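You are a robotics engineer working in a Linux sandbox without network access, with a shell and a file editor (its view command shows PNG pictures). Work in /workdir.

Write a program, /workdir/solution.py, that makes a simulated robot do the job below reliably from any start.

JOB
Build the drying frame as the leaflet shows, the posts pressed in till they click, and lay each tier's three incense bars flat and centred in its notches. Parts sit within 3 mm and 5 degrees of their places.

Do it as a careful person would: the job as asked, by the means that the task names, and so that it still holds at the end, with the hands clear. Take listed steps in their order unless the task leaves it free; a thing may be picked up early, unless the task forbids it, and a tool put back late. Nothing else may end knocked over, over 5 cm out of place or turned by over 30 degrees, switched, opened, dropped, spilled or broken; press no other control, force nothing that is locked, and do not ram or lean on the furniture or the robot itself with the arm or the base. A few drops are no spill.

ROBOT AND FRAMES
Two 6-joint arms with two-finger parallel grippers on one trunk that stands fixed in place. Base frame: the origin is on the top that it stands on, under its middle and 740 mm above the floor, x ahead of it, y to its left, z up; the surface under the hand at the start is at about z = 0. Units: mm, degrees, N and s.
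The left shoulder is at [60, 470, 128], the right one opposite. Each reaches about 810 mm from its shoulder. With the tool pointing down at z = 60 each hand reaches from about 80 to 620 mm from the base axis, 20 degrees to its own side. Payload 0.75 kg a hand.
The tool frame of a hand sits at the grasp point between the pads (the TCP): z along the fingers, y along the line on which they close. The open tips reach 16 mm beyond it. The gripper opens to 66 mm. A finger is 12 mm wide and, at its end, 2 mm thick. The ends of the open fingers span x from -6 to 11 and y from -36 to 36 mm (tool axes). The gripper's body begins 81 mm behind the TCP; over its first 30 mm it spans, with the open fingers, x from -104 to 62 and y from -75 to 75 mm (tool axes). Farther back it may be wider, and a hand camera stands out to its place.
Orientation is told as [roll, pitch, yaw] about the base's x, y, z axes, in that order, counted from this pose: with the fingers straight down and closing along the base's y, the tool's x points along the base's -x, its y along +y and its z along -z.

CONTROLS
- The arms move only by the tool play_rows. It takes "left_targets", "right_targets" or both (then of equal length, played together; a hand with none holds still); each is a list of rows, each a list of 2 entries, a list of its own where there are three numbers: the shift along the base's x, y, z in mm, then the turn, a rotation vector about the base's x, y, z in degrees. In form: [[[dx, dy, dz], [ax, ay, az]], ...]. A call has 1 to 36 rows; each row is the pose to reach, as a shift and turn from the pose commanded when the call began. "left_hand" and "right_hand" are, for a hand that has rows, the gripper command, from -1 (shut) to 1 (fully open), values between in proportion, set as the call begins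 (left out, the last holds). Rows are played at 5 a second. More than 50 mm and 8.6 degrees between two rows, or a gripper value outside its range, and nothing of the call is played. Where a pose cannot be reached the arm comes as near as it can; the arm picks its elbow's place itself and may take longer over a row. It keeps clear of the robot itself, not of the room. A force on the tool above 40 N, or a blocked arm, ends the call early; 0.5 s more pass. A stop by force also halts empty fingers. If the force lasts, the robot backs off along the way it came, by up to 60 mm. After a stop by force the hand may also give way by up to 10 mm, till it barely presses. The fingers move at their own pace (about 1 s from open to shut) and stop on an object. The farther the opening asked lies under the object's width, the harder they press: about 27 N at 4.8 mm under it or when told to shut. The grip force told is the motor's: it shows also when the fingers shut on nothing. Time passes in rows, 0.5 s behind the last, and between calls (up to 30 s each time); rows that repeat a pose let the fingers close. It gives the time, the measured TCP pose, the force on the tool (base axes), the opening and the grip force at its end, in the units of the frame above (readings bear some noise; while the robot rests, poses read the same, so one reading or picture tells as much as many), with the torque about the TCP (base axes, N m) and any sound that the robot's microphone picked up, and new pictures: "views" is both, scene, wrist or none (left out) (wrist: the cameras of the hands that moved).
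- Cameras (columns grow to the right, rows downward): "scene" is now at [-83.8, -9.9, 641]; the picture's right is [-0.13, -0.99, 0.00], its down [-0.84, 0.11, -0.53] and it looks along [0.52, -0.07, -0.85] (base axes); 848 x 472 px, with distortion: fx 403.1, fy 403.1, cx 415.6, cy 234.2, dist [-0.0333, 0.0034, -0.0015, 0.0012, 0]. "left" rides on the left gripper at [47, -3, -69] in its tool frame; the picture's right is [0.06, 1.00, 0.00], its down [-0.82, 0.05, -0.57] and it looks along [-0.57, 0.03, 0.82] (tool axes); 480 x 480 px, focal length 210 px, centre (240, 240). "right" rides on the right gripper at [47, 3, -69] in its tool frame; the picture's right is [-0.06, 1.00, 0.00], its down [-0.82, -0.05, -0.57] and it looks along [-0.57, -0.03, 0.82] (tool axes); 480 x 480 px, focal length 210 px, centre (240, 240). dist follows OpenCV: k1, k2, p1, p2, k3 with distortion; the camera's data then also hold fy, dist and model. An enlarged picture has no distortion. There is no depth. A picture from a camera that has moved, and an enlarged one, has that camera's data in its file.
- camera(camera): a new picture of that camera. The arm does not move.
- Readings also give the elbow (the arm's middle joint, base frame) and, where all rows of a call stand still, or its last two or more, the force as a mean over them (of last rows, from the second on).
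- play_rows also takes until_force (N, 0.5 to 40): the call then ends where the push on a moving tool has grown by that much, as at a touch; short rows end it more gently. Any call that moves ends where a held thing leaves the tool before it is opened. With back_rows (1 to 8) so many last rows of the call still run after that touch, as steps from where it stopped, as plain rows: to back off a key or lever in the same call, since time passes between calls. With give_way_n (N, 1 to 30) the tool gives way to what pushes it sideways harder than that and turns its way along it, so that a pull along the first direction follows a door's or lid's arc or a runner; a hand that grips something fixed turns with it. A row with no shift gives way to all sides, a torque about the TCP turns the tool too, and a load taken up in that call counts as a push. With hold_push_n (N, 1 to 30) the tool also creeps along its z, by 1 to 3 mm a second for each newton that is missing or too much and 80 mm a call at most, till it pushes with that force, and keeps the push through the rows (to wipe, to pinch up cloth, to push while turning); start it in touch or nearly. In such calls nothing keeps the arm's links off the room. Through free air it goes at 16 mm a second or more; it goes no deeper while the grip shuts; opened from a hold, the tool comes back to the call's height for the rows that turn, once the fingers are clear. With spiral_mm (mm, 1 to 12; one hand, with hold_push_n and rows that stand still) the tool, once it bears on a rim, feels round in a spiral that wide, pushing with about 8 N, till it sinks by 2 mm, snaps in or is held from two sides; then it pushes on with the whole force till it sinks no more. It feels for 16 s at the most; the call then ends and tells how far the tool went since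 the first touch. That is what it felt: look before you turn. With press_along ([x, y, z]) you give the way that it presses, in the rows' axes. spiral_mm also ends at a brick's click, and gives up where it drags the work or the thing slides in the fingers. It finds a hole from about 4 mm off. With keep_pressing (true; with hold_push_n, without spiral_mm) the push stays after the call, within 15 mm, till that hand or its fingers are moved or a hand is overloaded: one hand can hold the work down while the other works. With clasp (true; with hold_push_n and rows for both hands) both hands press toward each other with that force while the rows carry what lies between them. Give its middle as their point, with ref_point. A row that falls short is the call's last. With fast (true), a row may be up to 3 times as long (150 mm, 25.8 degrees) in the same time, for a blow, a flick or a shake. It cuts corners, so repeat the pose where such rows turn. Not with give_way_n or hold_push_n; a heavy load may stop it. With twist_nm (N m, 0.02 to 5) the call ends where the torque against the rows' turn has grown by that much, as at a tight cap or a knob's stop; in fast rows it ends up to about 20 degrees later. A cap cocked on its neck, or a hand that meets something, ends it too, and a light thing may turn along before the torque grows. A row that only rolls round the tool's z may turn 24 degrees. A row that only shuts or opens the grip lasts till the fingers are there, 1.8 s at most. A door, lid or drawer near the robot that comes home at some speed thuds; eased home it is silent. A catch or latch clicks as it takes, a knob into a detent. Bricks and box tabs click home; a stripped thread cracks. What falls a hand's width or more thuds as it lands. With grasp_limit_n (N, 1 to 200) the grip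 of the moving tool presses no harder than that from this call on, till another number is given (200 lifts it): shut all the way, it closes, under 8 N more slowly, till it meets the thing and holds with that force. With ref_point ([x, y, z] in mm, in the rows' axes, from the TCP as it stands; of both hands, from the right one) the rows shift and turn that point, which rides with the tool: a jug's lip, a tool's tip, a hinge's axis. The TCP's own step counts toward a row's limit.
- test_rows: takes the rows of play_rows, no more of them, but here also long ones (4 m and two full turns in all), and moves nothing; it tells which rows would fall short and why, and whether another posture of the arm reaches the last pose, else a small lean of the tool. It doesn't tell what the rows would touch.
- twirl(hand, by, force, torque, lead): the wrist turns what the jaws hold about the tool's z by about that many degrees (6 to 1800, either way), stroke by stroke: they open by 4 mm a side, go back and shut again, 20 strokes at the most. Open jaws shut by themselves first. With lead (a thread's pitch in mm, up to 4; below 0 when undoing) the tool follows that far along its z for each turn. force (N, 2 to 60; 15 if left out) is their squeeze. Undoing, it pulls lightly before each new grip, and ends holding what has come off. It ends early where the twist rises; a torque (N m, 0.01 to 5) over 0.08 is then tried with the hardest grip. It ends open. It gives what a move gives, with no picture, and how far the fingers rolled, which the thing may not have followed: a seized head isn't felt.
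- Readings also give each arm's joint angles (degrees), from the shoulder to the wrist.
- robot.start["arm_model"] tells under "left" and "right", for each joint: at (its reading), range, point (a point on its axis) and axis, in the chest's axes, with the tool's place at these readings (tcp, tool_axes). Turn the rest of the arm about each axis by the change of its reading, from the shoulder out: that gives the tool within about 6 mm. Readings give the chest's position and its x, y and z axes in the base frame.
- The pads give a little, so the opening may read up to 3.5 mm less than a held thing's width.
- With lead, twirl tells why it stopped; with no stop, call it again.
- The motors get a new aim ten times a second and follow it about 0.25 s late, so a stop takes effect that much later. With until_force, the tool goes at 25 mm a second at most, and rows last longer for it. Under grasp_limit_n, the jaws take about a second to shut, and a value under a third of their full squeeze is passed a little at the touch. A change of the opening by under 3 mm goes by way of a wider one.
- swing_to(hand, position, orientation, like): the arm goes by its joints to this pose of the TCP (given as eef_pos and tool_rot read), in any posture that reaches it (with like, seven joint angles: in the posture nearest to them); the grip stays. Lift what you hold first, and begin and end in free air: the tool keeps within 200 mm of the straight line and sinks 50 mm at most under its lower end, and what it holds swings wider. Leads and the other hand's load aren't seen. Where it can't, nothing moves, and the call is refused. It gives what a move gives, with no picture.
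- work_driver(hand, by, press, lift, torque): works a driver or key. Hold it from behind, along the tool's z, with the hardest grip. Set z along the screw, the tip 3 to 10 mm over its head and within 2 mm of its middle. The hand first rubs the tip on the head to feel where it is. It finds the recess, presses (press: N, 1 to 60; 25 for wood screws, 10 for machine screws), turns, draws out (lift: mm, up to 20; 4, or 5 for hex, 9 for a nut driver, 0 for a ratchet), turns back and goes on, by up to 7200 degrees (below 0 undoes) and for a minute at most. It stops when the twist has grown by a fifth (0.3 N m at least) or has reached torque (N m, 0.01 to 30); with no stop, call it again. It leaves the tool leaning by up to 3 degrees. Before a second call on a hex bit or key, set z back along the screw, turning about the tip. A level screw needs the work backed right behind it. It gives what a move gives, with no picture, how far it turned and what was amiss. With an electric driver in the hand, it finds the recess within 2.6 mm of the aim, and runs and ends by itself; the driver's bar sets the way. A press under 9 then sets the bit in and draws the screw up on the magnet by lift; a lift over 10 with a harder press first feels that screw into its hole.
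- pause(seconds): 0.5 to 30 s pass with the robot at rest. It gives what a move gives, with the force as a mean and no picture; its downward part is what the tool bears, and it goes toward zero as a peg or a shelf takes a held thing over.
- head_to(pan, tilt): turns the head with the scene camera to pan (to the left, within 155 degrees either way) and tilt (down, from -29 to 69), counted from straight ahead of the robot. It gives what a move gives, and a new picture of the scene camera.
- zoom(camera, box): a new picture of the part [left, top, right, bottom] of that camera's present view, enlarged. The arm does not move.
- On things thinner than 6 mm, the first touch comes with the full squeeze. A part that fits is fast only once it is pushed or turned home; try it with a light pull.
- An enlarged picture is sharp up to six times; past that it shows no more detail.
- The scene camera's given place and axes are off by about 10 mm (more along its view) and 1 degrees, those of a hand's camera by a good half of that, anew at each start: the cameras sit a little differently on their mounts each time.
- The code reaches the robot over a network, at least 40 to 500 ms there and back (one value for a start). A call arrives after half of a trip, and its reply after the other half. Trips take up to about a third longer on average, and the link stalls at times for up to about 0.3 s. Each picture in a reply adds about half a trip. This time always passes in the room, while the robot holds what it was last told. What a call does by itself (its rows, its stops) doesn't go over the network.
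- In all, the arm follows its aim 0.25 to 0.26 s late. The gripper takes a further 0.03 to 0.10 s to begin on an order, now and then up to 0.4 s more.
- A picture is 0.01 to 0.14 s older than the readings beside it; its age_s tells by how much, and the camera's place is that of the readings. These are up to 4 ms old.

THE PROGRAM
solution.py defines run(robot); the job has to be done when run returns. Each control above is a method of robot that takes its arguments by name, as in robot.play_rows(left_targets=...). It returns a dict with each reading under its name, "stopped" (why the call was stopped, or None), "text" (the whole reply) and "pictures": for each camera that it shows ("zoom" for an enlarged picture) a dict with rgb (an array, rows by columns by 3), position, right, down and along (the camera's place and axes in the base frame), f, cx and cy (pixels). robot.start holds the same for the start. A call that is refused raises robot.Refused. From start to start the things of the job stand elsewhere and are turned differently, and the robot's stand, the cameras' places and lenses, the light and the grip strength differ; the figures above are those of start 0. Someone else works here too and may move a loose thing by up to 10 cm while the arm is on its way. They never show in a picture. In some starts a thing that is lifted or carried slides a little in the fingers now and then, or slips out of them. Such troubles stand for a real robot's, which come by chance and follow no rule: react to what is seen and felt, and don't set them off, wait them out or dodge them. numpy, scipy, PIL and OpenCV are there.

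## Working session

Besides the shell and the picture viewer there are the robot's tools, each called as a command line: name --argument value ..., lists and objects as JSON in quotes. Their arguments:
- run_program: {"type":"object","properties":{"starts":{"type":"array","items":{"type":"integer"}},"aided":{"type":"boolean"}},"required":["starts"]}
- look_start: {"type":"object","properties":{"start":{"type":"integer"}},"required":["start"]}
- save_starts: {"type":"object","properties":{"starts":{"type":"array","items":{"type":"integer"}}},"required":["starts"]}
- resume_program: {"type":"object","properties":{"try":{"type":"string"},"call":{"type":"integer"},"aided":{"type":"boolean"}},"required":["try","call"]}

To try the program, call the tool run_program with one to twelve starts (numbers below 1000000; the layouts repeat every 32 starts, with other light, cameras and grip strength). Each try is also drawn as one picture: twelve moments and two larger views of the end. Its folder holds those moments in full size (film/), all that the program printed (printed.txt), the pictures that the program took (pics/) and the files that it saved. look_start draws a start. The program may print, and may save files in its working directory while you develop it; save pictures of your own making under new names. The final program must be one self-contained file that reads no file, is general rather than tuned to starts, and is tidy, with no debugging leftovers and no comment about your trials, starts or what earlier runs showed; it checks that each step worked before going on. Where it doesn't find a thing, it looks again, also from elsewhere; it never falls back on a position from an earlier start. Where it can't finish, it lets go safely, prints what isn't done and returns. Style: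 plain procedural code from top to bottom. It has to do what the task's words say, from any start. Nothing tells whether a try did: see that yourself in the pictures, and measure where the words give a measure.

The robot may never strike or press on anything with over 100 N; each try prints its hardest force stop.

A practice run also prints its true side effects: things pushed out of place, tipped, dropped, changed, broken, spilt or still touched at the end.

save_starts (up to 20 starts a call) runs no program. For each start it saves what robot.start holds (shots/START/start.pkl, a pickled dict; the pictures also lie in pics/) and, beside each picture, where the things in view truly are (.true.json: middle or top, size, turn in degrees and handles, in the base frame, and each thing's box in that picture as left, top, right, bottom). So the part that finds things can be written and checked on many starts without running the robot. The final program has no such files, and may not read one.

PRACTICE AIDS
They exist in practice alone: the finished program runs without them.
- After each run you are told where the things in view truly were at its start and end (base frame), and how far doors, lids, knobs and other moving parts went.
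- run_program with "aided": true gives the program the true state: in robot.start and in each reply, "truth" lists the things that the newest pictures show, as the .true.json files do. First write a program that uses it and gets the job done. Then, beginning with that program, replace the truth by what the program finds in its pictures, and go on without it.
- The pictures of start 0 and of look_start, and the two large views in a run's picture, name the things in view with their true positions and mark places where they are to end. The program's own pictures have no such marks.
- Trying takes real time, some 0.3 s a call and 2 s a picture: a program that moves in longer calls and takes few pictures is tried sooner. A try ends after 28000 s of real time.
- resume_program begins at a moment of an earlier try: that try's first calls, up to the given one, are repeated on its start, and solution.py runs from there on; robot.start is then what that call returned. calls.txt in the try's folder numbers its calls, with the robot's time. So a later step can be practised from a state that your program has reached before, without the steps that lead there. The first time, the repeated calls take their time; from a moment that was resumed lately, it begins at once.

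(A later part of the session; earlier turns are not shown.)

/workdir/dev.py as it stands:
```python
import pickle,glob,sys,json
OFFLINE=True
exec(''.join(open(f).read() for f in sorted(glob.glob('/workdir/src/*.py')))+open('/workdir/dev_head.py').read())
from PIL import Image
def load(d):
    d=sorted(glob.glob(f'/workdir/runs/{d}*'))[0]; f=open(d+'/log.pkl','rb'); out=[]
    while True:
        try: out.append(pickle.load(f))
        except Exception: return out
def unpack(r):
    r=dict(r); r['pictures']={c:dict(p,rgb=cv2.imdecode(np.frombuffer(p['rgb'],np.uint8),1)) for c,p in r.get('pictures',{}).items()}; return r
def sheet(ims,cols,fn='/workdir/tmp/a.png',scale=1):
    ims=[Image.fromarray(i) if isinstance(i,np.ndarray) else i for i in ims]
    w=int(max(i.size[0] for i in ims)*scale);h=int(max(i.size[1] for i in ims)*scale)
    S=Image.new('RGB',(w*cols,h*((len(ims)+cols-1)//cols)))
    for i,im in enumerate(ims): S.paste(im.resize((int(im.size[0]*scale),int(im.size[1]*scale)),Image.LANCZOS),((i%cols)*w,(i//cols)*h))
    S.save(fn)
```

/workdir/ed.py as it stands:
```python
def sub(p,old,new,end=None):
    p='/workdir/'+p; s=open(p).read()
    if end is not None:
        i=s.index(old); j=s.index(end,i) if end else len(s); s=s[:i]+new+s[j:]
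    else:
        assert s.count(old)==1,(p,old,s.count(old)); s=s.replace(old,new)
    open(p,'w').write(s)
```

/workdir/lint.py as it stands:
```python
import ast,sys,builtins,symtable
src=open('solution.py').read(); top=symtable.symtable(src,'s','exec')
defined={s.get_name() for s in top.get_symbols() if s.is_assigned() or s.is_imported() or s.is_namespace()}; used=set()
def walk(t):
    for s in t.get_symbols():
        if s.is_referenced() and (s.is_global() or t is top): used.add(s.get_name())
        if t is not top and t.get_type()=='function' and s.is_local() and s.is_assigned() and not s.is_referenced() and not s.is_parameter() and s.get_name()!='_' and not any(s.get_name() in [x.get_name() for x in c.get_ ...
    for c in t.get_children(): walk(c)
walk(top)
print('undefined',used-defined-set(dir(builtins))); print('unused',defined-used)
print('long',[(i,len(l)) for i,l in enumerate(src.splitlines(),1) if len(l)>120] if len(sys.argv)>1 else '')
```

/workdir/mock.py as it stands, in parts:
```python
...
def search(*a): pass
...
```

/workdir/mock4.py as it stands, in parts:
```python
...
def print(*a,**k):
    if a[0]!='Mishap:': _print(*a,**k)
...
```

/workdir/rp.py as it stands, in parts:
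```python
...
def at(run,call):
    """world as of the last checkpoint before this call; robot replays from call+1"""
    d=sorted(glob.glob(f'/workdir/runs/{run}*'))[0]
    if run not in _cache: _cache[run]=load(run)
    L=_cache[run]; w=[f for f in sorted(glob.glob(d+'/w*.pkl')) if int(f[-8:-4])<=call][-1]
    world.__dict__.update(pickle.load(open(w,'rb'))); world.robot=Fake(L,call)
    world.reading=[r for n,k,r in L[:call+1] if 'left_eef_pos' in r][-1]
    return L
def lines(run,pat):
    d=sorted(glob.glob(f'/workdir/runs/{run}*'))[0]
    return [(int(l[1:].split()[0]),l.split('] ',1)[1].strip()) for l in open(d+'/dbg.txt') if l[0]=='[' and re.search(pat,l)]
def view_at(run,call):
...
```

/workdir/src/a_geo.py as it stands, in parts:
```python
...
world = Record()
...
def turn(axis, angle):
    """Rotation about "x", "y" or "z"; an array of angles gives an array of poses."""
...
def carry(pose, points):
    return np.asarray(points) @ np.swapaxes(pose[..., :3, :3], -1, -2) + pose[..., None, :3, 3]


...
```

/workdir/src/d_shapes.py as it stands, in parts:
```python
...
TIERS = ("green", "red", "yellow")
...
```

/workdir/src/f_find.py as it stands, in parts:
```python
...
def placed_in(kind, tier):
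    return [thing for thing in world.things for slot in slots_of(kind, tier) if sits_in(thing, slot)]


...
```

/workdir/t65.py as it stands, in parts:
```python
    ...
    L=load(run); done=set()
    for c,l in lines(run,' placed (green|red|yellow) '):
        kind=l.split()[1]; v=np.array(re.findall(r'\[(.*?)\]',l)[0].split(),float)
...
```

```bash
cd /workdir; cat > t78.py <<'E'
exec(open('rp.py').read())
run=sys.argv[1]; L=load(run); txt=open(sorted(glob.glob(f'runs/{run}*'))[0]+'/dbg.txt').read().splitlines()
calls=sorted({int(l[1:].split()[0]) for l in txt if re.search(r'placed (green|red|yellow)',l)})
for c in calls:
    T=L[c][2]['truth']; T=T['things'] if isinstance(T,dict) else T
    b=[t for t in T if 'base' in t['name']][0]; R=turn('z',(b['yaw']+180)%180-90)[:2,:2]
    ls=[l for l in txt if l.startswith(f'[{c} ') and re.search(r'placed (green|red|yellow)',l)]; k=ls[0].split()[3]
    z={'green':45,'red':73,'yellow':101}[k]
    tr=[(R.T@(np.array(t['centre'][:2])-b['centre'][:2])).round(1).tolist() for t in T if 'bar' in t['name'] and abs(t['centre'][2]-z)<5]
    print(c,k,'truth',tr,'| seen',[re.search(r'\[\s*(\S+)\s+(\S+)',l[l.index('placed'):]).groups() for l in ls])
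E
python3 t78.py 039_start183; ls runs/039_start183/v*placed* | tail -5
```

```text
246 green truth [[0.0, 0.0]] | seen [('-0.26', '-1.03')]
272 green truth [[0.0, 0.0], [-34.1, -2.8]] | seen [('-0.59', '-1.03'), ('-2.27', '0.02')]
287 green truth [[-1.0, 0.0], [-33.0, -0.8]] | seen [('-0.56', '-1.21'), ('0.13', '-1.13')]
305 green truth [[-1.0, 0.0], [-33.0, -0.8]] | seen [('-0.53', '-1.2'), ('0.07', '-1.13')]
328 green truth [[-1.0, 0.0], [-33.0, -0.8], [33.9, -3.2]] | seen [('-2.06', '-0.23'), ('-0.65', '-1.22'), ('0.21', '-1.12')]
358 green truth [[0.0, 0.0], [-33.0, -0.8], [33.9, -3.2]] | seen [('-2.13', '0.35'), ('-0.84', '-1.02'), ('0.34', '-1.02')]
385 green truth [[0.0, 1.0], [-32.0, 0.1], [33.9, -2.2]] | seen [('-1.37', '0.45'), ('-1.54', '-0.88'), ('1.14', '-1.22')]
411 red truth [[0.1, 2.0]] | seen [('-2.44', '-0.')]
428 red truth [[1.0, -0.0]] | seen [('-0.36', '0.13')]
469 red truth [[1.0, -0.0], [35.0, 0.8]] | seen [('-0.81', '0.45'), ('-0.39', '0.07')]
488 red truth [[1.0, -0.0], [35.0, 0.8]] | seen [('-0.82', '0.45'), ('-0.39', '0.09')]
513 red truth [[1.0, -0.0], [35.0, 0.8], [-33.0, 1.2]] | seen [('-0.82', '0.42'), ('-0.76', '0.2'), ('-0.43', '0.07')]
524 red truth [[1.0, -0.0], [35.0, 0.8], [-33.0, 1.2]] | seen [('-0.85', '0.4'), ('-0.75', '0.18'), ('-0.48', '0.06')]
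549 red truth [[0.0, 0.0], [34.0, 0.8], [-34.0, 0.2]] | seen [('-0.9', '0.1'), ('-0.69', '0.28'), ('-0.37', '-0.13')]
573 red truth [[0.0, 0.0], [34.0, 0.4], [-34.0, -0.4]] | seen [('-0.7', '0.08'), ('-0.31', '0.21'), ('-0.13', '-0.26')]
599 yellow truth [[-1.0, 1.0]] | seen [('-1.01', '-0.64')]
624 yellow truth [[-1.0, 1.0], [34.0, 1.4]] | seen [('1.05', '-0.37'), ('-1.03', '-0.65')]
652 yellow truth [[-35.0, 1.6], [-1.0, 1.0], [34.0, 1.4]] | seen [('2.01', '0.74')]
669 yellow truth [[-35.0, 0.6], [-1.0, 1.0], [34.0, 1.4]] | seen [('1.3', '-0.02'), ('-1.22', '-0.84'), ('0.95', '1.51')]
runs/039_start183/v0573_placed0.jpg
runs/039_start183/v0599_placed0.jpg
runs/039_start183/v0624_placed0.jpg
runs/039_start183/v0652_placed0.jpg
runs/039_start183/v0669_placed0.jpg
```

```bash
cd /workdir; cat > t79.py <<'E'
exec(open('rp.py').read())
E=[]
for d in sorted(glob.glob('runs/028*')+glob.glob('runs/039*')):
    run=d[5:]; L=load(run); txt=open(d+'/dbg.txt').read().splitlines(); ws=sorted(glob.glob(d+'/w*.pkl'))
    calls=sorted({int(l[1:].split()[0]) for l in txt if re.search(r'placed (green|red|yellow)',l)}); acc={}; 
    for c in calls:
        world.__dict__.update(pickle.load(open([f for f in ws if int(f[-8:-4])<c][-1],'rb')))
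        T=L[c][2]['truth']; T=T['things'] if isinstance(T,dict) else T
        b=[t for t in T if 'base' in t['name']]
        if not b: continue
        rails=np.array([t['centre'][:2] for t in T if 'rail' in t['name'] and 30<t['centre'][2]<100 and norm(np.array(t['centre'][:2])-b[0]['centre'][:2])<70])
        R=world.base.pose[:2,:2]; rel=(rails-b[0]['centre'][:2])@R; rel[:,1]-=60*np.sign(rel[:,1]); ctr=np.array(b[0]['centre'][:2])+R@(rel.sum(0)/(len(rel)+1.5))
        ls=[l for l in txt if l.startswith(f'[{c} ') and re.search(r'placed (green|red|yellow)',l)]; k=ls[0].split()[3]; tier=TIERS.index(k)
        for th,l in zip(placed_in(k,tier),ls):
            al,ac=map(float,re.search(r'\[\s*(\S+)\s+(\S+)',l[l.index('placed'):]).groups()); m=carry(th.slot,[[al,ac,0]])[0][:2]-th.slot[:2,3]
            tr=[(np.array(t['centre'][:2])-ctr)@R-th.slot[:2,3] for t in T if 'bar' in t['name'] and abs(t['centre'][2]-45-28*tier)<5]
            tr=min(tr,key=norm) if tr else None
            if tr is not None and norm(tr)<8: acc.setdefault((k,round(th.slot[0,3])),[]).append(np.r_[m,tr])
    rows=[np.r_[TIERS.index(k[0]),np.mean([x[:2]-x[2:] for x in v],0),v[-1]] for k,v in acc.items()]; E+=rows
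    r=np.array(rows); print(run,'err across',r[:,1].mean().round(2),'along',r[:,2].round(1),flush=True)
E=np.array(E); print('sd across/along',E[:,1].std(),E[:,2].std(),'by tier',[(E[E[:,0]==t,2].std().round(2)) for t in range(3)])
print('last seen off',np.percentile(norm(E[:,3:5],axis=1),[50,75,90,97]),'true',np.percentile(norm(E[:,5:7],axis=1),[50,75,90,97,100]))
E
python3 t79.py
```

```text
028_start129 err across 0.45 along [-0.8 -0.4 -0.9 -0.5 -0.8 -0.7  0.8  1.2 -0.4]
028_start135 err across 0.07 along [ 0.5 -0.3 -0.2 -0.2 -0.2 -0.1  1.1 -0.   0. ]
028_start136 err across -0.17 along [-0.1 -0.8 -0.   0.2 -1.  -0.1 -0.6  1.  -0.8]
028_start138 err across 0.21 along [ 0.  -0.4  0.3 -0.4  0.1  0.3  0.3  0.1 -0.1]
028_start139 err across 0.08 along [-0.  -0.1  0.3 -0.3 -0.8  0.4 -0.6  0.5 -0. ]
028_start140 err across 0.3 along [-0.4  0.2 -0.8  0.6 -0.7  0.2  0.8 -0.   0.9]
039_start178 err across -0.18 along [ 0.4  0.1  0.2 -0.4  0.  -0.2  0.7  0.3  0.3]
039_start180 err across -0.06 along [ 0.4 -0.6  0.4  0.2 -0.7  0.6 -0.9  0.9  0.2]
039_start183 err across -0.21 along [ 0.6  2.   0.2  0.8 -0.4  1.4 -0.  -1.   0.9]
039_start184 err across -0.12 along [-0.   0.4 -0.3  0.2 -1.   0.1 -0.4  0.2 -0.8]
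039_start186 err across 0.2 along [-0.1  0.3 -0.8  0.   0.3 -0.6  0.2 -1.1 -0.5]
039_start187 err across 0.33 along [ 0.6  0.7  0.4  0.  -0.  -0.6 -2.  -0.2 -0.4]
sd across/along 0.3574899322055923 0.6023675458208388 by tier [np.float64(0.55), np.float64(0.52), np.float64(0.7)]
last seen off [0.83 1.2  1.56 1.88] true [0.95 1.36 1.76 2.3  2.46]
```

```bash
cd /workdir && ls && ls src old | head -80 && grep -n "2.1 + 0.2" src/*.py && cat build.py && cat fin.py
```

```text
body.py
build.py
chk.py
cmp.py
dev.py
dev_head.py
e1.py
e2.py
e3.py
ed.py
explib.py
fin.py
geo0.py
harness.py
inject.py
kin0.py
lint.py
mk.sh
mock.py
mock2.py
mock3.py
mock4.py
old
pics
rp.py
runs
sheet.py
shots
solution.py
src
start0
t1.py
t10.py
t11.py
t12.py
t13.py
t14.py
t15.py
t16.py
t17.py
t18.py
t19.py
t2.py
t20.py
t21.py
t22.py
t23.py
t24.py
t25.py
t26.py
t27.py
t28.py
t29.py
t3.py
t30.py
t31.py
t32.py
t33.py
t34.py
t35.py
t36.py
t37.py
t38.py
t39.py
t4.py
t40.py
t41.py
t42.py
t43.py
t44.py
t45.py
t46.py
t47.py
t48.py
t49.py
t5.py
t50.py
t51.py
t52.py
t53.py
t54.py
t55.py
t56.py
t57.py
t58.py
t59.py
t6.py
t60.py
t61.py
t62.py
t63.py
t64.py
t65.py
t66.py
t67.py
t68.py
t69.py
t7.py
t70.py
t71.py
t72.py
t73.py
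t74.py
t75.py
t76.py
t77.py
t78.py
t79.py
t8.py
t9.py
tmp
truth18.py
v.py
vis0.py
old:
solution_024.py
solution_031.py
solution_035.py
src_014
src_018
src_019
src_021
src_021b
src_024
src_027
src_031

src:
a_geo.py
b_kin.py
c_move.py
d_shapes.py
e_see.py
f_find.py
g_plan.py
h_cal.py
i_grip.py
j_hands.py
z_run.py
src/j_hands.py:319:        off_centre = np.hypot(along, across) > min(2.1 + 0.2 * world.corrections + 0.3 * (not on_top), 3)
import sys,glob,re
"""python3 build.py final | dev [extra.py]   (a dev build loads its harness from another file)"""
src=''.join(open(f).read() for f in sorted(glob.glob('src/*.py')))
if sys.argv[1]=='final':
    src=''.join(l for l in src.splitlines(True) if not re.search(r'#D$',l.rstrip())).rstrip()+'\n'
else:
    extra=open(sys.argv[2]).read() if len(sys.argv)>2 else ''
    open('harness.py','w').write(open('dev_head.py').read()+'\n'+extra+'''
_run=run
def run(robot):
    t=_time.time()
    try: _run(_Tap(robot))
    except Exception:
        import traceback; dbg(traceback.format_exc()); print(traceback.format_exc().splitlines()[-1])
    finally: dbg('real',_time.time()-t,'cpu',_time.process_time())
''')
    src+="\nexec(compile(open('/workdir/harness.py').read(),'/workdir/harness.py','exec'),globals())\n"
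open('solution.py','w').write(src)
"""python3 fin.py < pasted 'at the end' lines: errors of the parts against the base"""
import sys,re,numpy as np
for l in sys.stdin:
    if 'middle' not in l: continue
    T=[(n.strip(' ;:'),np.array(eval(p)),float(a)) for n,p,a in re.findall(r'([a-z ]+) middle (\[[^\]]*\]), turned (-?[\d.]+)',l)]
    b=T[0]; R=np.array([t[1] for t in T if 'rail' in t[0]]); ra=np.array([t[2] for t in T if 'rail' in t[0]])
    ang=np.mean([((a-(b[2]+90))+90)%180-90 for a in [t[2] for t in T if 'rail' in t[0]]+[t[2]+90 for t in T if 'bar' in t[0]]+[b[2]+90]])+b[2]+90
    c,s=np.cos(np.radians(ang)),np.sin(np.radians(ang)); M=np.array([[c,s],[-s,c]])
    eb=[];er=[];an=[]
    for n,p,a in T[1:]:
        o=M@(p[:2]-b[1][:2])
        if 'bar' in n: eb.append(np.linalg.norm([o[0]-34*round(o[0]/34),o[1],p[2]-{'pine':45,'rose':73,'sandalwood':101}[n.split()[1]]])); an.append(abs((a-ang)%180-90))
        else: er.append(np.hypot(o[0],abs(o[1])-60)); an.append(abs((a-ang+90)%180-90))
    print(l[:3],len(eb),'bars',np.sort(eb)[::-1][:3].round(1),'rails',round(max(er),1),sorted(R[:,2].tolist()),'turn',round(max(an),1))
```

```bash
cd /workdir && sed -n 225,400p src/j_hands.py
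```

```text
    go_to(arm, shift(z=HOVER) @ thing.pose @ plan.touch)
    look_at(arm, thing)
    touch = thing.pose @ plan.touch
    settle(arm, shift(z=8) @ touch, [PAD], 1.2)
    go_straight(arm, shift(z=-5) @ touch, 6, free=False)
    dbg("drag", gap(touch, tool(arm)), world.reading[arm.name + "_force"])  #D
    snap("drag", [hand_view(arm)], [])  #D
    go_straight(arm, shift(*plan.stroke[:2], -5) @ touch, 8, free=False)
    dbg("dragged", gap(touch, tool(arm)), world.reading[arm.name + "_force"])  #D
    snap("drag", [hand_view(arm)], [])  #D
    go_straight(arm, shift(z=20) @ tool(arm), 8, free=False)
    thing.pose, world.sure = shift(*plan.stroke) @ thing.pose, False


def fetch(kind, slots):
    """Brings a part of that kind to one of the slots, or takes a step toward that."""
    due = [thing for thing in loose_things() if thing.kind == kind]
    if not due:
        raise Trouble(f"no {kind} is in sight")
    plan = plan_next(due, slots)
    if plan:
        dbg("plan", plan.thing.kind, plan.arm.name, plan.cost, plan.pose[:3, 3], plan.grip[:3, 3], plan.grip[:3, 2], plan.width, plan.in_frame, plan.goal[:3, 3])  #D
        pick(plan)
        return (place if plan.in_frame else lay_down)(plan.arm, plan.goal)
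    for plan in filter(None, map(plan_drag, due)):
        dbg("plan", "drag", plan.arm.name, plan.thing.pose[:3, 3], plan.stroke, plan.touch[:3, 3], plan.touch[:3, 2])  #D
        return drag(plan)
    for thing in due:
        forget(thing)
    raise Trouble(f"there is no way to bring a {kind} to its place")


def deliver(arm, slots):
    """Puts the held part into the slot that suits the grip best, or down if there is none."""
    options = [slot_costs(arm, arm.load, slot, inv(arm.in_hand)[None]) for slot in slots]
    best = min(options, key=lambda each: each.cost[0], default=None)
    arm.setbacks += 1
    if best and np.isfinite(best.cost[0]) and arm.setbacks <= 2 and not roll_of(arm.load.kind, DOWN @ arm.in_hand):
        place(arm, best.pose[0])
    else:
        put_aside(arm)


def put_right(thing, found):
    """Takes hold of a part that sits in the frame but not quite in its place, and moves it by what it is off."""
    slot, correction = thing.slot, gap(found, thing.pose)
    thing.slot, thing.pose = None, found
    world.corrections += 1
    try:
        plan = plan_move([thing], [slot])
        if not np.isfinite(plan.cost):
            raise Trouble(f"a {thing.kind} that is not quite in its place is out of reach")
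        grasp(plan)
        goal = nudged(thing.pose, correction) @ inv(plan.arm.in_hand)
        if thing.kind == "rail":
            work_down(plan.arm, goal, 0.5)
        else:
            settle(plan.arm, shift(z=0.5) @ goal, ends_of(plan.arm), 0.7)
        dbg("put right", correction, gap(goal, tool(plan.arm)))  #D
    finally:
        for arm in [arm for arm in world.arms if arm.load is thing]:
            let_go(arm)
        forget(thing)
        add_thing(thing.kind, world.base.pose @ slot, slot)
    park(plan.arm)


def measure_placed(view, thing):
    others = without(world.things, thing)
    if thing.kind == "rail":
        return test_threaded(view, thing.slot, others)
    doubt = (1, 0, 2, 0.5) if thing.kind == "post" else (5, 1.5, 0.2, 0.2)
    return test_place(view, thing.kind, thing.pose, level_doubt(thing.pose, *doubt), others)


def check_placed():
    """Measures the uppermost parts of the frame, and the bars under its uppermost rails, and sees to the first
    that is amiss. Tells whether all is well."""
    view = scene_view(corners_of(SHAPES["base"], shift(z=30) @ world.base.pose) + CORNERS * [0, 0, 50])
    locate_frame(view, parts_of(laid_bars()))
    begun = [placed_in(*step) for step in STEPS if placed_in(*step)]
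    uppermost = begun[-1] if begun else []
    covered = begun[-2] if len(begun) > 2 and uppermost[0].kind == "rail" else []
    for thing in uppermost + covered:
        body, on_top = measure_placed(view, thing), thing.kind == uppermost[0].kind
        along, across, up, _, _, askew = six_of(inv(thing.pose) @ body.pose)
        dbg("placed", thing.kind, six_of(inv(thing.pose) @ body.pose), body.match, body.shown, body.score, body.in_sight)  #D
        snap("placed", [view], [body])  #D
        if on_top and thing.kind != "post" and body.score < 0.3:
            forget(thing)
            raise Trouble(f"a {thing.kind} is not in its place")
        if on_top and thing.kind in TIERS and (abs(along) > 10 or abs(across) > 3.5 or abs(askew) > 3):
            thing.slot, thing.pose = None, body.pose
            return False
        off_centre = np.hypot(along, across) > min(2.1 + 0.2 * world.corrections + 0.3 * (not on_top), 3)
        if thing.kind == "rail" and up > 2.5 or thing.kind in TIERS and off_centre and (on_top or body.score > 0.6):
            put_right(thing, body.pose)
            return False
    return True
```

```bash
cd /workdir && cat src/z_run.py && wc -l src/*.py && ls runs | tail -20
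```

```text
# ---------------------------------------------------------------- the job

HEAD_TILT = 64
MOST_MISHAPS, MOST_MOVES = 8, 60


def wake_up(robot):
    world.robot, world.reading, world.random = robot, robot.start, np.random.default_rng(0)
    world.things, world.mirages, world.balance, world.scene_error = [], [], {}, np.eye(4)
    world.snapped, world.upset, world.corrections = False, False, 0
    world.arms = [new_arm(name) for name in SIDES]
    for arm in world.arms:
        arm.mount, arm.parked = built_mount(arm), True
        arm.rest = joints_for(arm, shift(290, 400 * SIDES[arm.name], 275) @ DOWN)
        make_view(arm.name, robot.start["pictures"][arm.name], np.eye(4), np.zeros(6))
        follow(arm, joint_line(joints(arm), arm.rest))


def look_closer(view):
    """Enlarges the places where a missing part may lie."""
    for kind, part in SHAPES.items():
        for pose in likely_places(view, part, 0, lacking(kind) + 2) if lacking(kind) else []:
            if lacking(kind):
                find_missing(scene_view(carry(pose, CORNERS * (part.size / 2 + 20))))


def look_around():
    """Looks for the missing things in enlarged parts of the scene, straight ahead and to both sides."""
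    for pan in (0, 35, -35):
        if any(map(lacking, NEEDED)):
            aim_head(pan, HEAD_TILT)
        for left in (0.25, 0, 0.5):
            for top in (0, 0.25, 0.5):
                if any(map(lacking, NEEDED)):
                    find_missing(zoom_view(np.array([left, top, left + 0.5, top + 0.5]) * np.tile(world.scene.size, 2)))
    if world.pan:
        aim_head(0, HEAD_TILT)


def look_from_above():
    """Looks for the missing things with the hands' cameras, round the frame and all over the table."""
    x, y = world.base.pose[:2, 3]
    for arm in [arm for arm in world.arms if not arm.load]:
        side = SIDES[arm.name]
        for point in ((x, y), (x + 60, y + 170 * side), (520, 400 * side), (250, 330 * side), (120, 150 * side)):
            for pose in varied_viewpoints(arm, np.array([*point, 0]), 2) if any(map(lacking, NEEDED)) else []:
                go_to(arm, pose)
                find_missing(hand_view(arm))
        park(arm)


def find_base():
    world.things = []
    aim_head(0, HEAD_TILT)
    view = scene_view()
    find_table(view)
    find_lying(view, "base")
    if lacking("base"):
        look_around()
    if lacking("base"):
        raise Trouble("the base is not in sight")
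    world.base = things_of("base")[0]
    world.base.pose = shift(*world.base.pose[:3, 3]) @ turn("z", (heading(world.base.pose) + 90) % 180 - 90)


def measure_room():
    """Sets the scene camera by the base and measures the table and the leaflet. The things have to be sought anew."""
    world.things = [world.base]
    calibrate_scene()
    view = scene_view()
    find_table(view)
    find_leaflet(view)
    dbg("room", world.far, world.right, world.leaflet)  #D


def get_bearings():
    """Finds the room and the things, and learns the true places of the cameras and hands."""
    find_base()
    measure_room()
    find_missing(scene_view())
    look_around()
    world.right, first_seen = max(world.right, -600), world.base.pose
    calibrate_arms()
    again = test_place(scene_view(), "base", first_seen, level_doubt(first_seen, 1, 0.3, 1, 0.3), [])
    dbg("base again", gap(first_seen, again.pose), again.score)  #D
    if again.score < 0.5:
        raise Trouble("the base has been moved")
    measure_room()
    survey()


def survey():
    """Checks what is known against a new picture and looks for all that is missing."""
    view, world.mirages = scene_view(), []
    find_frame(view)
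    forget_moved(view)
    if world.upset:
        look_closer(view)
    else:
        find_missing(view)
    look_around()
    look_from_above()
    world.sure = True
    dbg([(t.kind, t.pose[:2, 3].round().tolist(), round(heading(t.pose))) for t in loose_things()])  #D


def withdraw(arm):
    """After a mishap: finds out whether the hand still holds its part, and takes it out of the way."""
    thing, arm.load = arm.load, None
    if thing:
        set_grip(arm, 0)
        play(arm, [arm.command] * 5)
        if opening(arm) > EMPTY:
            arm.load = thing
        else:
            forget(thing)
    park(arm)


def advance():
    """Checks the uppermost parts of the frame and moves one more part. Tells whether the frame is finished."""
    if not world.sure:
        world.upset = True
        survey()
    checkpoint()  #D
    if not check_placed():
        return False
    if not steps_left():
        return True
    kind, tier = steps_left()[0]
    slots = free_slots(kind, tier)[:1 if kind == "post" else None]
    loaded = [arm for arm in world.arms if arm.load]
    if loaded:
        deliver(loaded[0], slots if loaded[0].load.kind == kind else [])
    else:
        fetch(kind, slots)
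    park(*world.arms)
    return False


def persist(step):
    """Does a step; after each mishap it takes the hands away and tries again."""
    for world.mishaps in range(MOST_MISHAPS + 1):
        try:
            for arm in world.arms if world.mishaps else []:
                withdraw(arm)
            return step()
        except (Trouble, world.robot.Refused) as trouble:
            print("Mishap:", trouble)
            world.sure = False
            dbg("MISHAP", trouble)  #D
    raise Trouble("too many mishaps in a row")


def let_go_safely():
    for arm in world.arms:
        if arm.load:
            put_aside(arm)
        park(arm)


def run(robot):
    wake_up(robot)
    try:
        persist(get_bearings)
        for _ in range(MOST_MOVES):
            if persist(advance):
                print("The frame is built and filled.")
                return
        raise Trouble("the parts do not stay in their places")
    except Trouble as trouble:
        left = [STEPS[step] for step in steps_left()] or ["the last check"]
        print(f"Giving up: {trouble}. Not done: {', '.join(left)}.")
    try:
        persist(let_go_safely)
    except Trouble:
        print("The hands could not be taken clear.")
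    77 src/a_geo.py
    79 src/b_kin.py
   136 src/c_move.py
   107 src/d_shapes.py
   238 src/e_see.py
   451 src/f_find.py
   207 src/g_plan.py
   120 src/h_cal.py
   239 src/i_grip.py
   325 src/j_hands.py
   177 src/z_run.py
  2156 total
031_start22
031_start23
031_start24
031_start25
032_start24
033_start24
034_start24
036_start26
036_start27
036_start28
036_start29
036_start30
036_start31
037_start27
039_start178
039_start180
039_start183
039_start184
039_start186
039_start187
```

```bash
cd /workdir && python3 - <<'E'
from ed import sub
sub('src/j_hands.py','min(2.1 + 0.2 * world.corrections','min(1.9 + 0.2 * world.corrections')
E
python3 build.py final && python3 lint.py x; cp solution.py old/solution_040.py; cp -r src old/src_040; wc solution.py; grep -n "dbg\|snap(\|checkpoint\|open(\|truth\|exec(" solution.py; python3 -c "import ast;ast.parse(open('solution.py').read())"; sed -n 1,60p solution.py
```

```text
unused local follow marks
unused local bar_shape x
unused local finger_shape faces
unused local likely_places across
unused local test_holder parts
unused local examine upright
unused local arm_boxes frames
unused local way_between lasts
unused local table_costs around
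unused local tipping_costs rise
unused local free_spots size
unused local plan_move grips
unused local plan_move spot
unused local plan_move stops
unused local plan_drag length
unused local plan_drag height
unused local plan_drag level
unused local put_aside part
undefined set()
unused {'run'}
long []
 2115 13017 99815 solution.py
"""Builds the drying frame: four posts, then three tiers of two rails and three incense bars.

Lengths are in mm and angles in degrees. Poses are 4x4 matrices in the robot's base frame. A part's own
frame sits in its middle, with x along its length.
"""
from itertools import product
from types import SimpleNamespace as Record

import cv2
import numpy as np
from numpy.linalg import inv, norm
from scipy.spatial.transform import Rotation

world = Record()


class Trouble(Exception):
    """A step did not work out."""


# ---------------------------------------------------------------- geometry

def unit(v):
    v = np.asarray(v, float)
    return v / np.maximum(norm(v, axis=-1, keepdims=True), 1e-9)


def shift(x=0.0, y=0.0, z=0.0):
    pose = np.eye(4)
    pose[:3, 3] = x, y, z
    return pose


def turn(axis, angle):
    """Rotation about "x", "y" or "z"; an array of angles gives an array of poses."""
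    i, j = {"x": (1, 2), "y": (2, 0), "z": (0, 1)}[axis]
    angle = np.radians(angle)
    pose = np.tile(np.eye(4), np.shape(angle) + (1, 1))
    pose[..., i, i] = pose[..., j, j] = np.cos(angle)
    pose[..., j, i] = np.sin(angle)
    pose[..., i, j] = -np.sin(angle)
    return pose


def pose_of(six):
    """The pose of a shift and a rotation vector."""
    pose = shift(*six[:3])
    pose[:3, :3] = cv2.Rodrigues(np.radians(six[3:]))[0]
    return pose


def six_of(pose):
    return np.r_[pose[:3, 3], Rotation.from_matrix(pose[:3, :3]).as_rotvec(degrees=True)]


def nudged(pose, six):
    """The pose shifted along, and turned in place about, the base frame's axes."""
    moved = pose_of(six)
    moved[:3, :3] = moved[:3, :3] @ pose[:3, :3]
    moved[:3, 3] += pose[:3, 3]
```

run_program --starts '[193,197,201,205,215,219]'

```text
start 193: the program ran to its end; ended at 1506 s after 611 calls; force stops 0; side effects: none; picture: runs/040_start193/film.png
truly, at the start (base frame, mm): drying frame base middle [421.0, -43.0, 12.0], turned -80.0 degrees; notched rail middle [429.0, 104.0, 14.0], turned -4.0 degrees; notched rail middle [379.0, -194.0, 14.0], turned -3.0 degrees; fresh pine bar middle [134.0, 109.0, 6.0], turned 110.0 degrees; fresh pine bar middle [249.0, 214.0, 6.0], turned 93.0 degrees; fresh pine bar middle [299.0, 217.0, 6.0], turned -97.0 degrees; notched rail middle [424.0, 150.0, 14.0], turned -2.0 degrees; notched rail middle [433.0, -236.0, 14.0], turned -1.0 degrees; fresh rose bar middle [215.0, -20.0, 6.0], turned -92.0 degrees; fresh rose bar middle [93.0, -154.0, 6.0], turned 46.0 degrees; fresh rose bar middle [264.0, 29.0, 6.0], turned -99.0 degrees; notched rail middle [412.0, 200.0, 14.0], turned -3.0 degrees;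 notched rail middle [403.0, -290.0, 14.0], turned -6.0 degrees; fresh sandalwood bar middle [196.0, -288.0, 6.0], turned -81.0 degrees; fresh sandalwood bar middle [260.0, -340.0, 6.0], turned -91.0 degrees; fresh sandalwood bar middle [514.0, -400.0, 6.0], turned -145.0 degrees
truly, at the end (base frame, mm): drying frame base middle [422.0, -43.0, 12.0], turned -80.0 degrees; notched rail middle [431.0, -102.0, 94.0], turned -171.0 degrees; notched rail middle [432.0, -102.0, 66.0], turned 10.0 degrees; fresh pine bar middle [421.0, -43.0, 45.0], turned 99.0 degrees; fresh pine bar middle [388.0, -49.0, 45.0], turned 99.0 degrees; fresh pine bar middle [454.0, -36.0, 45.0], turned -80.0 degrees; notched rail middle [411.0, 16.0, 94.0], turned 10.0 degrees; notched rail middle [412.0, 16.0, 66.0], turned 10.0 degrees; fresh rose bar middle [388.0, -47.0, 73.0], turned 100.0 degrees; fresh rose bar middle [423.0, -43.0, 73.0], turned 100.0 degrees; fresh rose bar middle [456.0, -37.0, 73.0], turned -81.0 degrees; notched rail middle [412.0, 16.0, 38.0], turned 10.0 degrees; notched rail middle [431.0, -101.0, 38.0], turned -170.0 degrees; fresh sandalwood bar middle [455.0, -39.0, 101.0], turned -80.0 degrees; fresh sandalwood bar middle [388.0, -48.0, 101.0], turned 99.0 degrees; fresh sandalwood bar middle [422.0, -42.0, 101.0], turned -80.0 degrees
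Mishap: the fingers do not get down to the rail
The frame is built and filled.

start 197: the program ran to its end; ended at 1555 s after 591 calls; force stops 0; side effects: none; picture: runs/040_start197/film.png
truly, at the start (base frame, mm): drying frame base middle [420.0, -52.0, 12.0], turned -86.0 degrees; notched rail middle [429.0, 86.0, 14.0], turned -5.0 degrees; notched rail middle [379.0, -191.0, 14.0], turned 1.0 degrees; fresh pine bar middle [243.0, 41.0, 6.0], turned -89.0 degrees; fresh pine bar middle [182.0, 220.0, 6.0], turned -89.0 degrees; fresh pine bar middle [287.0, 155.0, 6.0], turned -90.0 degrees; notched rail middle [389.0, 143.0, 14.0], turned 1.0 degrees; notched rail middle [503.0, -264.0, 14.0], turned -23.0 degrees; fresh rose bar middle [173.0, 2.0, 6.0], turned -70.0 degrees; fresh rose bar middle [65.0, 194.0, 6.0], turned -104.0 degrees; fresh rose bar middle [295.0, -36.0, 6.0], turned -89.0 degrees; notched rail middle [396.0, 358.0, 14.0], turned -177.0 degrees; notched rail middle [295.0, -409.0, 14.0], turned 155.0 degrees; fresh sandalwood bar middle [186.0, -234.0, 6.0], turned -88.0 degrees; fresh sandalwood bar middle [243.0, -240.0, 6.0], turned -79.0 degrees; fresh sandalwood bar middle [77.0, -134.0, 6.0], turned 92.0 degrees
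truly, at the end (base frame, mm): drying frame base middle [420.0, -53.0, 12.0], turned -86.0 degrees; notched rail middle [424.0, -113.0, 94.0], turned 4.0 degrees; notched rail middle [424.0, -113.0, 66.0], turned -176.0 degrees; fresh pine bar middle [419.0, -52.0, 45.0], turned 94.0 degrees; fresh pine bar middle [386.0, -56.0, 45.0], turned -86.0 degrees; fresh pine bar middle [455.0, -50.0, 45.0], turned 94.0 degrees; notched rail middle [417.0, 7.0, 66.0], turned -176.0 degrees; notched rail middle [424.0, -112.0, 38.0], turned 4.0 degrees; fresh rose bar middle [421.0, -52.0, 73.0], turned 94.0 degrees; fresh rose bar middle [454.0, -51.0, 73.0], turned -86.0 degrees; fresh rose bar middle [387.0, -54.0, 73.0], turned -87.0 degrees; notched rail middle [417.0, 7.0, 94.0], turned 4.0 degrees; notched rail middle [417.0, 8.0, 38.0], turned -176.0 degrees; fresh sandalwood bar middle [386.0, -55.0, 101.0], turned 93.0 degrees; fresh sandalwood bar middle [455.0, -52.0, 101.0], turned 93.0 degrees; fresh sandalwood bar middle [421.0, -54.0, 101.0], turned 94.0 degrees
Mishap: the rail is not where it was
The frame is built and filled.

start 201: the program ran to its end; ended at 1439 s after 661 calls; force stops 0; side effects: none; picture: runs/040_start201/film.png
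truly, at the start (base frame, mm): drying frame base middle [422.0, -42.0, 12.0], turned -83.0 degrees; notched rail middle [410.0, 101.0, 14.0], turned -4.0 degrees; notched rail middle [415.0, -191.0, 14.0], turned -3.0 degrees; fresh pine bar middle [107.0, 241.0, 6.0], turned 104.0 degrees; fresh pine bar middle [158.0, 32.0, 6.0], turned -102.0 degrees; fresh pine bar middle [262.0, 166.0, 6.0], turned -111.0 degrees; notched rail middle [172.0, 240.0, 14.0], turned 99.0 degrees; notched rail middle [445.0, -249.0, 14.0], turned 13.0 degrees; fresh rose bar middle [96.0, -285.0, 6.0], turned -116.0 degrees; fresh rose bar middle [239.0, -125.0, 6.0], turned -83.0 degrees; fresh rose bar middle [287.0, -45.0, 6.0], turned -90.0 degrees; notched rail middle [456.0, 349.0, 14.0], turned -137.0 degrees; notched rail middle [430.0, -360.0, 14.0], turned -142.0 degrees; fresh sandalwood bar middle [181.0, -279.0, 6.0], turned -80.0 degrees; fresh sandalwood bar middle [240.0, -365.0, 6.0], turned 92.0 degrees; fresh sandalwood bar middle [295.0, -300.0, 6.0], turned -81.0 degrees
truly, at the end (base frame, mm): drying frame base middle [423.0, -43.0, 12.0], turned -83.0 degrees; notched rail middle [415.0, 16.0, 94.0], turned 7.0 degrees; notched rail middle [430.0, -102.0, 66.0], turned 7.0 degrees; fresh pine bar middle [456.0, -38.0, 45.0], turned 97.0 degrees; fresh pine bar middle [423.0, -43.0, 45.0], turned 97.0 degrees; fresh pine bar middle [389.0, -46.0, 45.0], turned -83.0 degrees; notched rail middle [415.0, 16.0, 66.0], turned 7.0 degrees; notched rail middle [430.0, -102.0, 94.0], turned -173.0 degrees; fresh rose bar middle [388.0, -46.0, 73.0], turned -83.0 degrees; fresh rose bar middle [422.0, -43.0, 73.0], turned -83.0 degrees; fresh rose bar middle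 [456.0, -38.0, 73.0], turned -83.0 degrees; notched rail middle [416.0, 16.0, 38.0], turned 7.0 degrees; notched rail middle [431.0, -102.0, 38.0], turned -173.0 degrees; fresh sandalwood bar middle [457.0, -40.0, 101.0], turned 97.0 degrees; fresh sandalwood bar middle [389.0, -48.0, 101.0], turned 97.0 degrees; fresh sandalwood bar middle [423.0, -42.0, 101.0], turned 97.0 degrees
Mishap: there is no free way to that place
The frame is built and filled.

start 205: the program ran to its end; ended at 1370 s after 592 calls; force stops 0; side effects: none; picture: runs/040_start205/film.png
truly, at the start (base frame, mm): drying frame base middle [432.0, -72.0, 12.0], turned -90.0 degrees; notched rail middle [567.0, 273.0, 14.0], turned -68.0 degrees; notched rail middle [459.0, -393.0, 14.0], turned -13.0 degrees; fresh pine bar middle [431.0, 81.0, 6.0], turned 8.0 degrees; fresh pine bar middle [181.0, 156.0, 6.0], turned -103.0 degrees; fresh pine bar middle [424.0, 367.0, 6.0], turned 163.0 degrees; notched rail middle [353.0, 148.0, 14.0], turned 4.0 degrees; notched rail middle [432.0, -222.0, 14.0], turned -8.0 degrees; fresh rose bar middle [192.0, -74.0, 6.0], turned -91.0 degrees; fresh rose bar middle [119.0, -135.0, 6.0], turned 101.0 degrees; fresh rose bar middle [302.0, -19.0, 6.0], turned -94.0 degrees; notched rail middle [396.0, 209.0, 14.0], turned 0.0 degrees; notched rail middle [421.0, -297.0, 14.0], turned 167.0 degrees; fresh sandalwood bar middle [252.0, -374.0, 6.0], turned 89.0 degrees; fresh sandalwood bar middle [255.0, -47.0, 6.0], turned -84.0 degrees; fresh sandalwood bar middle [314.0, -288.0, 6.0], turned -95.0 degrees
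truly, at the end (base frame, mm): drying frame base middle [431.0, -72.0, 12.0], turned -90.0 degrees; notched rail middle [432.0, -11.0, 94.0], turned 0.0 degrees; notched rail middle [431.0, -11.0, 38.0], turned -180.0 degrees; fresh pine bar middle [398.0, -72.0, 45.0], turned -89.0 degrees; fresh pine bar middle [431.0, -72.0, 45.0], turned 90.0 degrees; fresh pine bar middle [465.0, -72.0, 45.0], turned 90.0 degrees; notched rail middle [432.0, -12.0, 66.0], turned 0.0 degrees; notched rail middle [431.0, -132.0, 66.0], turned -180.0 degrees; fresh rose bar middle [432.0, -71.0, 73.0], turned 90.0 degrees; fresh rose bar middle [398.0, -72.0, 73.0], turned 90.0 degrees; fresh rose bar middle [465.0, -72.0, 73.0], turned -90.0 degrees; notched rail middle [431.0, -132.0, 94.0], turned 180.0 degrees; notched rail middle [432.0, -131.0, 38.0], turned 180.0 degrees; fresh sandalwood bar middle [397.0, -72.0, 101.0], turned -90.0 degrees; fresh sandalwood bar middle [466.0, -72.0, 101.0], turned 90.0 degrees; fresh sandalwood bar middle [432.0, -71.0, 101.0], turned -91.0 degrees
The frame is built and filled.

start 215: the program ran to its end; ended at 1662 s after 737 calls; force stops 0; side effects: none; picture: runs/040_start215/film.png
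truly, at the start (base frame, mm): drying frame base middle [419.0, -48.0, 12.0], turned -179.0 degrees; notched rail middle [387.0, 92.0, 14.0], turned 12.0 degrees; notched rail middle [402.0, -184.0, 14.0], turned -169.0 degrees; fresh pine bar middle [135.0, 122.0, 6.0], turned -79.0 degrees; fresh pine bar middle [209.0, 287.0, 6.0], turned 14.0 degrees; fresh pine bar middle [287.0, 155.0, 6.0], turned -90.0 degrees; notched rail middle [395.0, 158.0, 14.0], turned -5.0 degrees; notched rail middle [360.0, -381.0, 14.0], turned -79.0 degrees; fresh rose bar middle [185.0, -4.0, 6.0], turned -91.0 degrees; fresh rose bar middle [247.0, 31.0, 6.0], turned 88.0 degrees; fresh rose bar middle [290.0, -60.0, 6.0], turned -90.0 degrees; notched rail middle [442.0, 243.0, 14.0], turned 4.0 degrees; notched rail middle [586.0, -306.0, 14.0], turned -170.0 degrees; fresh sandalwood bar middle [95.0, -98.0, 6.0], turned -91.0 degrees; fresh sandalwood bar middle [157.0, -244.0, 6.0], turned -108.0 degrees; fresh sandalwood bar middle [238.0, -251.0, 6.0], turned -88.0 degrees
truly, at the end (base frame, mm): drying frame base middle [421.0, -49.0, 12.0], turned -179.0 degrees; notched rail middle [361.0, -49.0, 94.0], turned 91.0 degrees; notched rail middle [480.0, -48.0, 38.0], turned -89.0 degrees; fresh pine bar middle [420.0, -49.0, 45.0], turned -180.0 degrees; fresh pine bar middle [420.0, -16.0, 45.0], turned 0.0 degrees; fresh pine bar middle [420.0, -82.0, 45.0], turned 0.0 degrees; notched rail middle [361.0, -50.0, 66.0], turned -89.0 degrees; notched rail middle [361.0, -49.0, 38.0], turned 91.0 degrees; fresh rose bar middle [421.0, -49.0, 73.0], turned 1.0 degrees; fresh rose bar middle [421.0, -82.0, 73.0], turned 1.0 degrees; fresh rose bar middle [421.0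, -15.0, 73.0], turned -179.0 degrees; notched rail middle [481.0, -49.0, 66.0], turned -89.0 degrees; notched rail middle [481.0, -48.0, 94.0], turned -90.0 degrees; fresh sandalwood bar middle [421.0, -49.0, 101.0], turned -180.0 degrees; fresh sandalwood bar middle [420.0, -15.0, 101.0], turned 0.0 degrees; fresh sandalwood bar middle [421.0, -82.0, 101.0], turned -180.0 degrees
Mishap: the yellow does not come over its place
The frame is built and filled.

start 219: the program ran to its end; ended at 1415 s after 569 calls; force stops 0; side effects: none; picture: runs/040_start219/film.png
truly, at the start (base frame, mm): drying frame base middle [319.0, 42.0, 12.0], turned -101.0 degrees; notched rail middle [330.0, 253.0, 14.0], turned -172.0 degrees; notched rail middle [292.0, -127.0, 14.0], turned -13.0 degrees; fresh pine bar middle [296.0, 413.0, 6.0], turned 165.0 degrees; fresh pine bar middle [56.0, 127.0, 6.0], turned -91.0 degrees; fresh pine bar middle [127.0, 202.0, 6.0], turned -79.0 degrees; notched rail middle [309.0, 197.0, 14.0], turned 3.0 degrees; notched rail middle [8.0, -242.0, 14.0], turned -117.0 degrees; fresh rose bar middle [105.0, 1.0, 6.0], turned -92.0 degrees; fresh rose bar middle [151.0, 12.0, 6.0], turned -88.0 degrees; fresh rose bar middle [188.0, -81.0, 6.0], turned -87.0 degrees; notched rail middle [49.0, 337.0, 14.0], turned -168.0 degrees; notched rail middle [310.0, -244.0, 14.0], turned 0.0 degrees; fresh sandalwood bar middle [54.0, -122.0, 6.0], turned 11.0 degrees; fresh sandalwood bar middle [183.0, -355.0, 6.0], turned 30.0 degrees; fresh sandalwood bar middle [295.0, -193.0, 6.0], turned -179.0 degrees
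truly, at the end (base frame, mm): drying frame base middle [319.0, 41.0, 12.0], turned -101.0 degrees; notched rail middle [331.0, 100.0, 38.0], turned 169.0 degrees; notched rail middle [308.0, -17.0, 38.0], turned 169.0 degrees; fresh pine bar middle [287.0, 48.0, 45.0], turned 79.0 degrees; fresh pine bar middle [352.0, 34.0, 45.0], turned 79.0 degrees; fresh pine bar middle [320.0, 41.0, 45.0], turned -101.0 degrees; notched rail middle [308.0, -17.0, 66.0], turned 169.0 degrees; notched rail middle [330.0, 100.0, 66.0], turned -10.0 degrees; fresh rose bar middle [319.0, 40.0, 73.0], turned -100.0 degrees; fresh rose bar middle [286.0, 47.0, 73.0], turned 80.0 degrees; fresh rose bar middle [353.0, 35.0, 73.0], turned 80.0 degrees; notched rail middle [331.0, 100.0, 94.0], turned 169.0 degrees; notched rail middle [309.0, -17.0, 94.0], turned 169.0 degrees; fresh sandalwood bar middle [285.0, 47.0, 101.0], turned 79.0 degrees; fresh sandalwood bar middle [320.0, 42.0, 101.0], turned -101.0 degrees; fresh sandalwood bar middle [354.0, 35.0, 101.0], turned 79.0 degrees
Mishap: the post has slipped out
The frame is built and filled.
```

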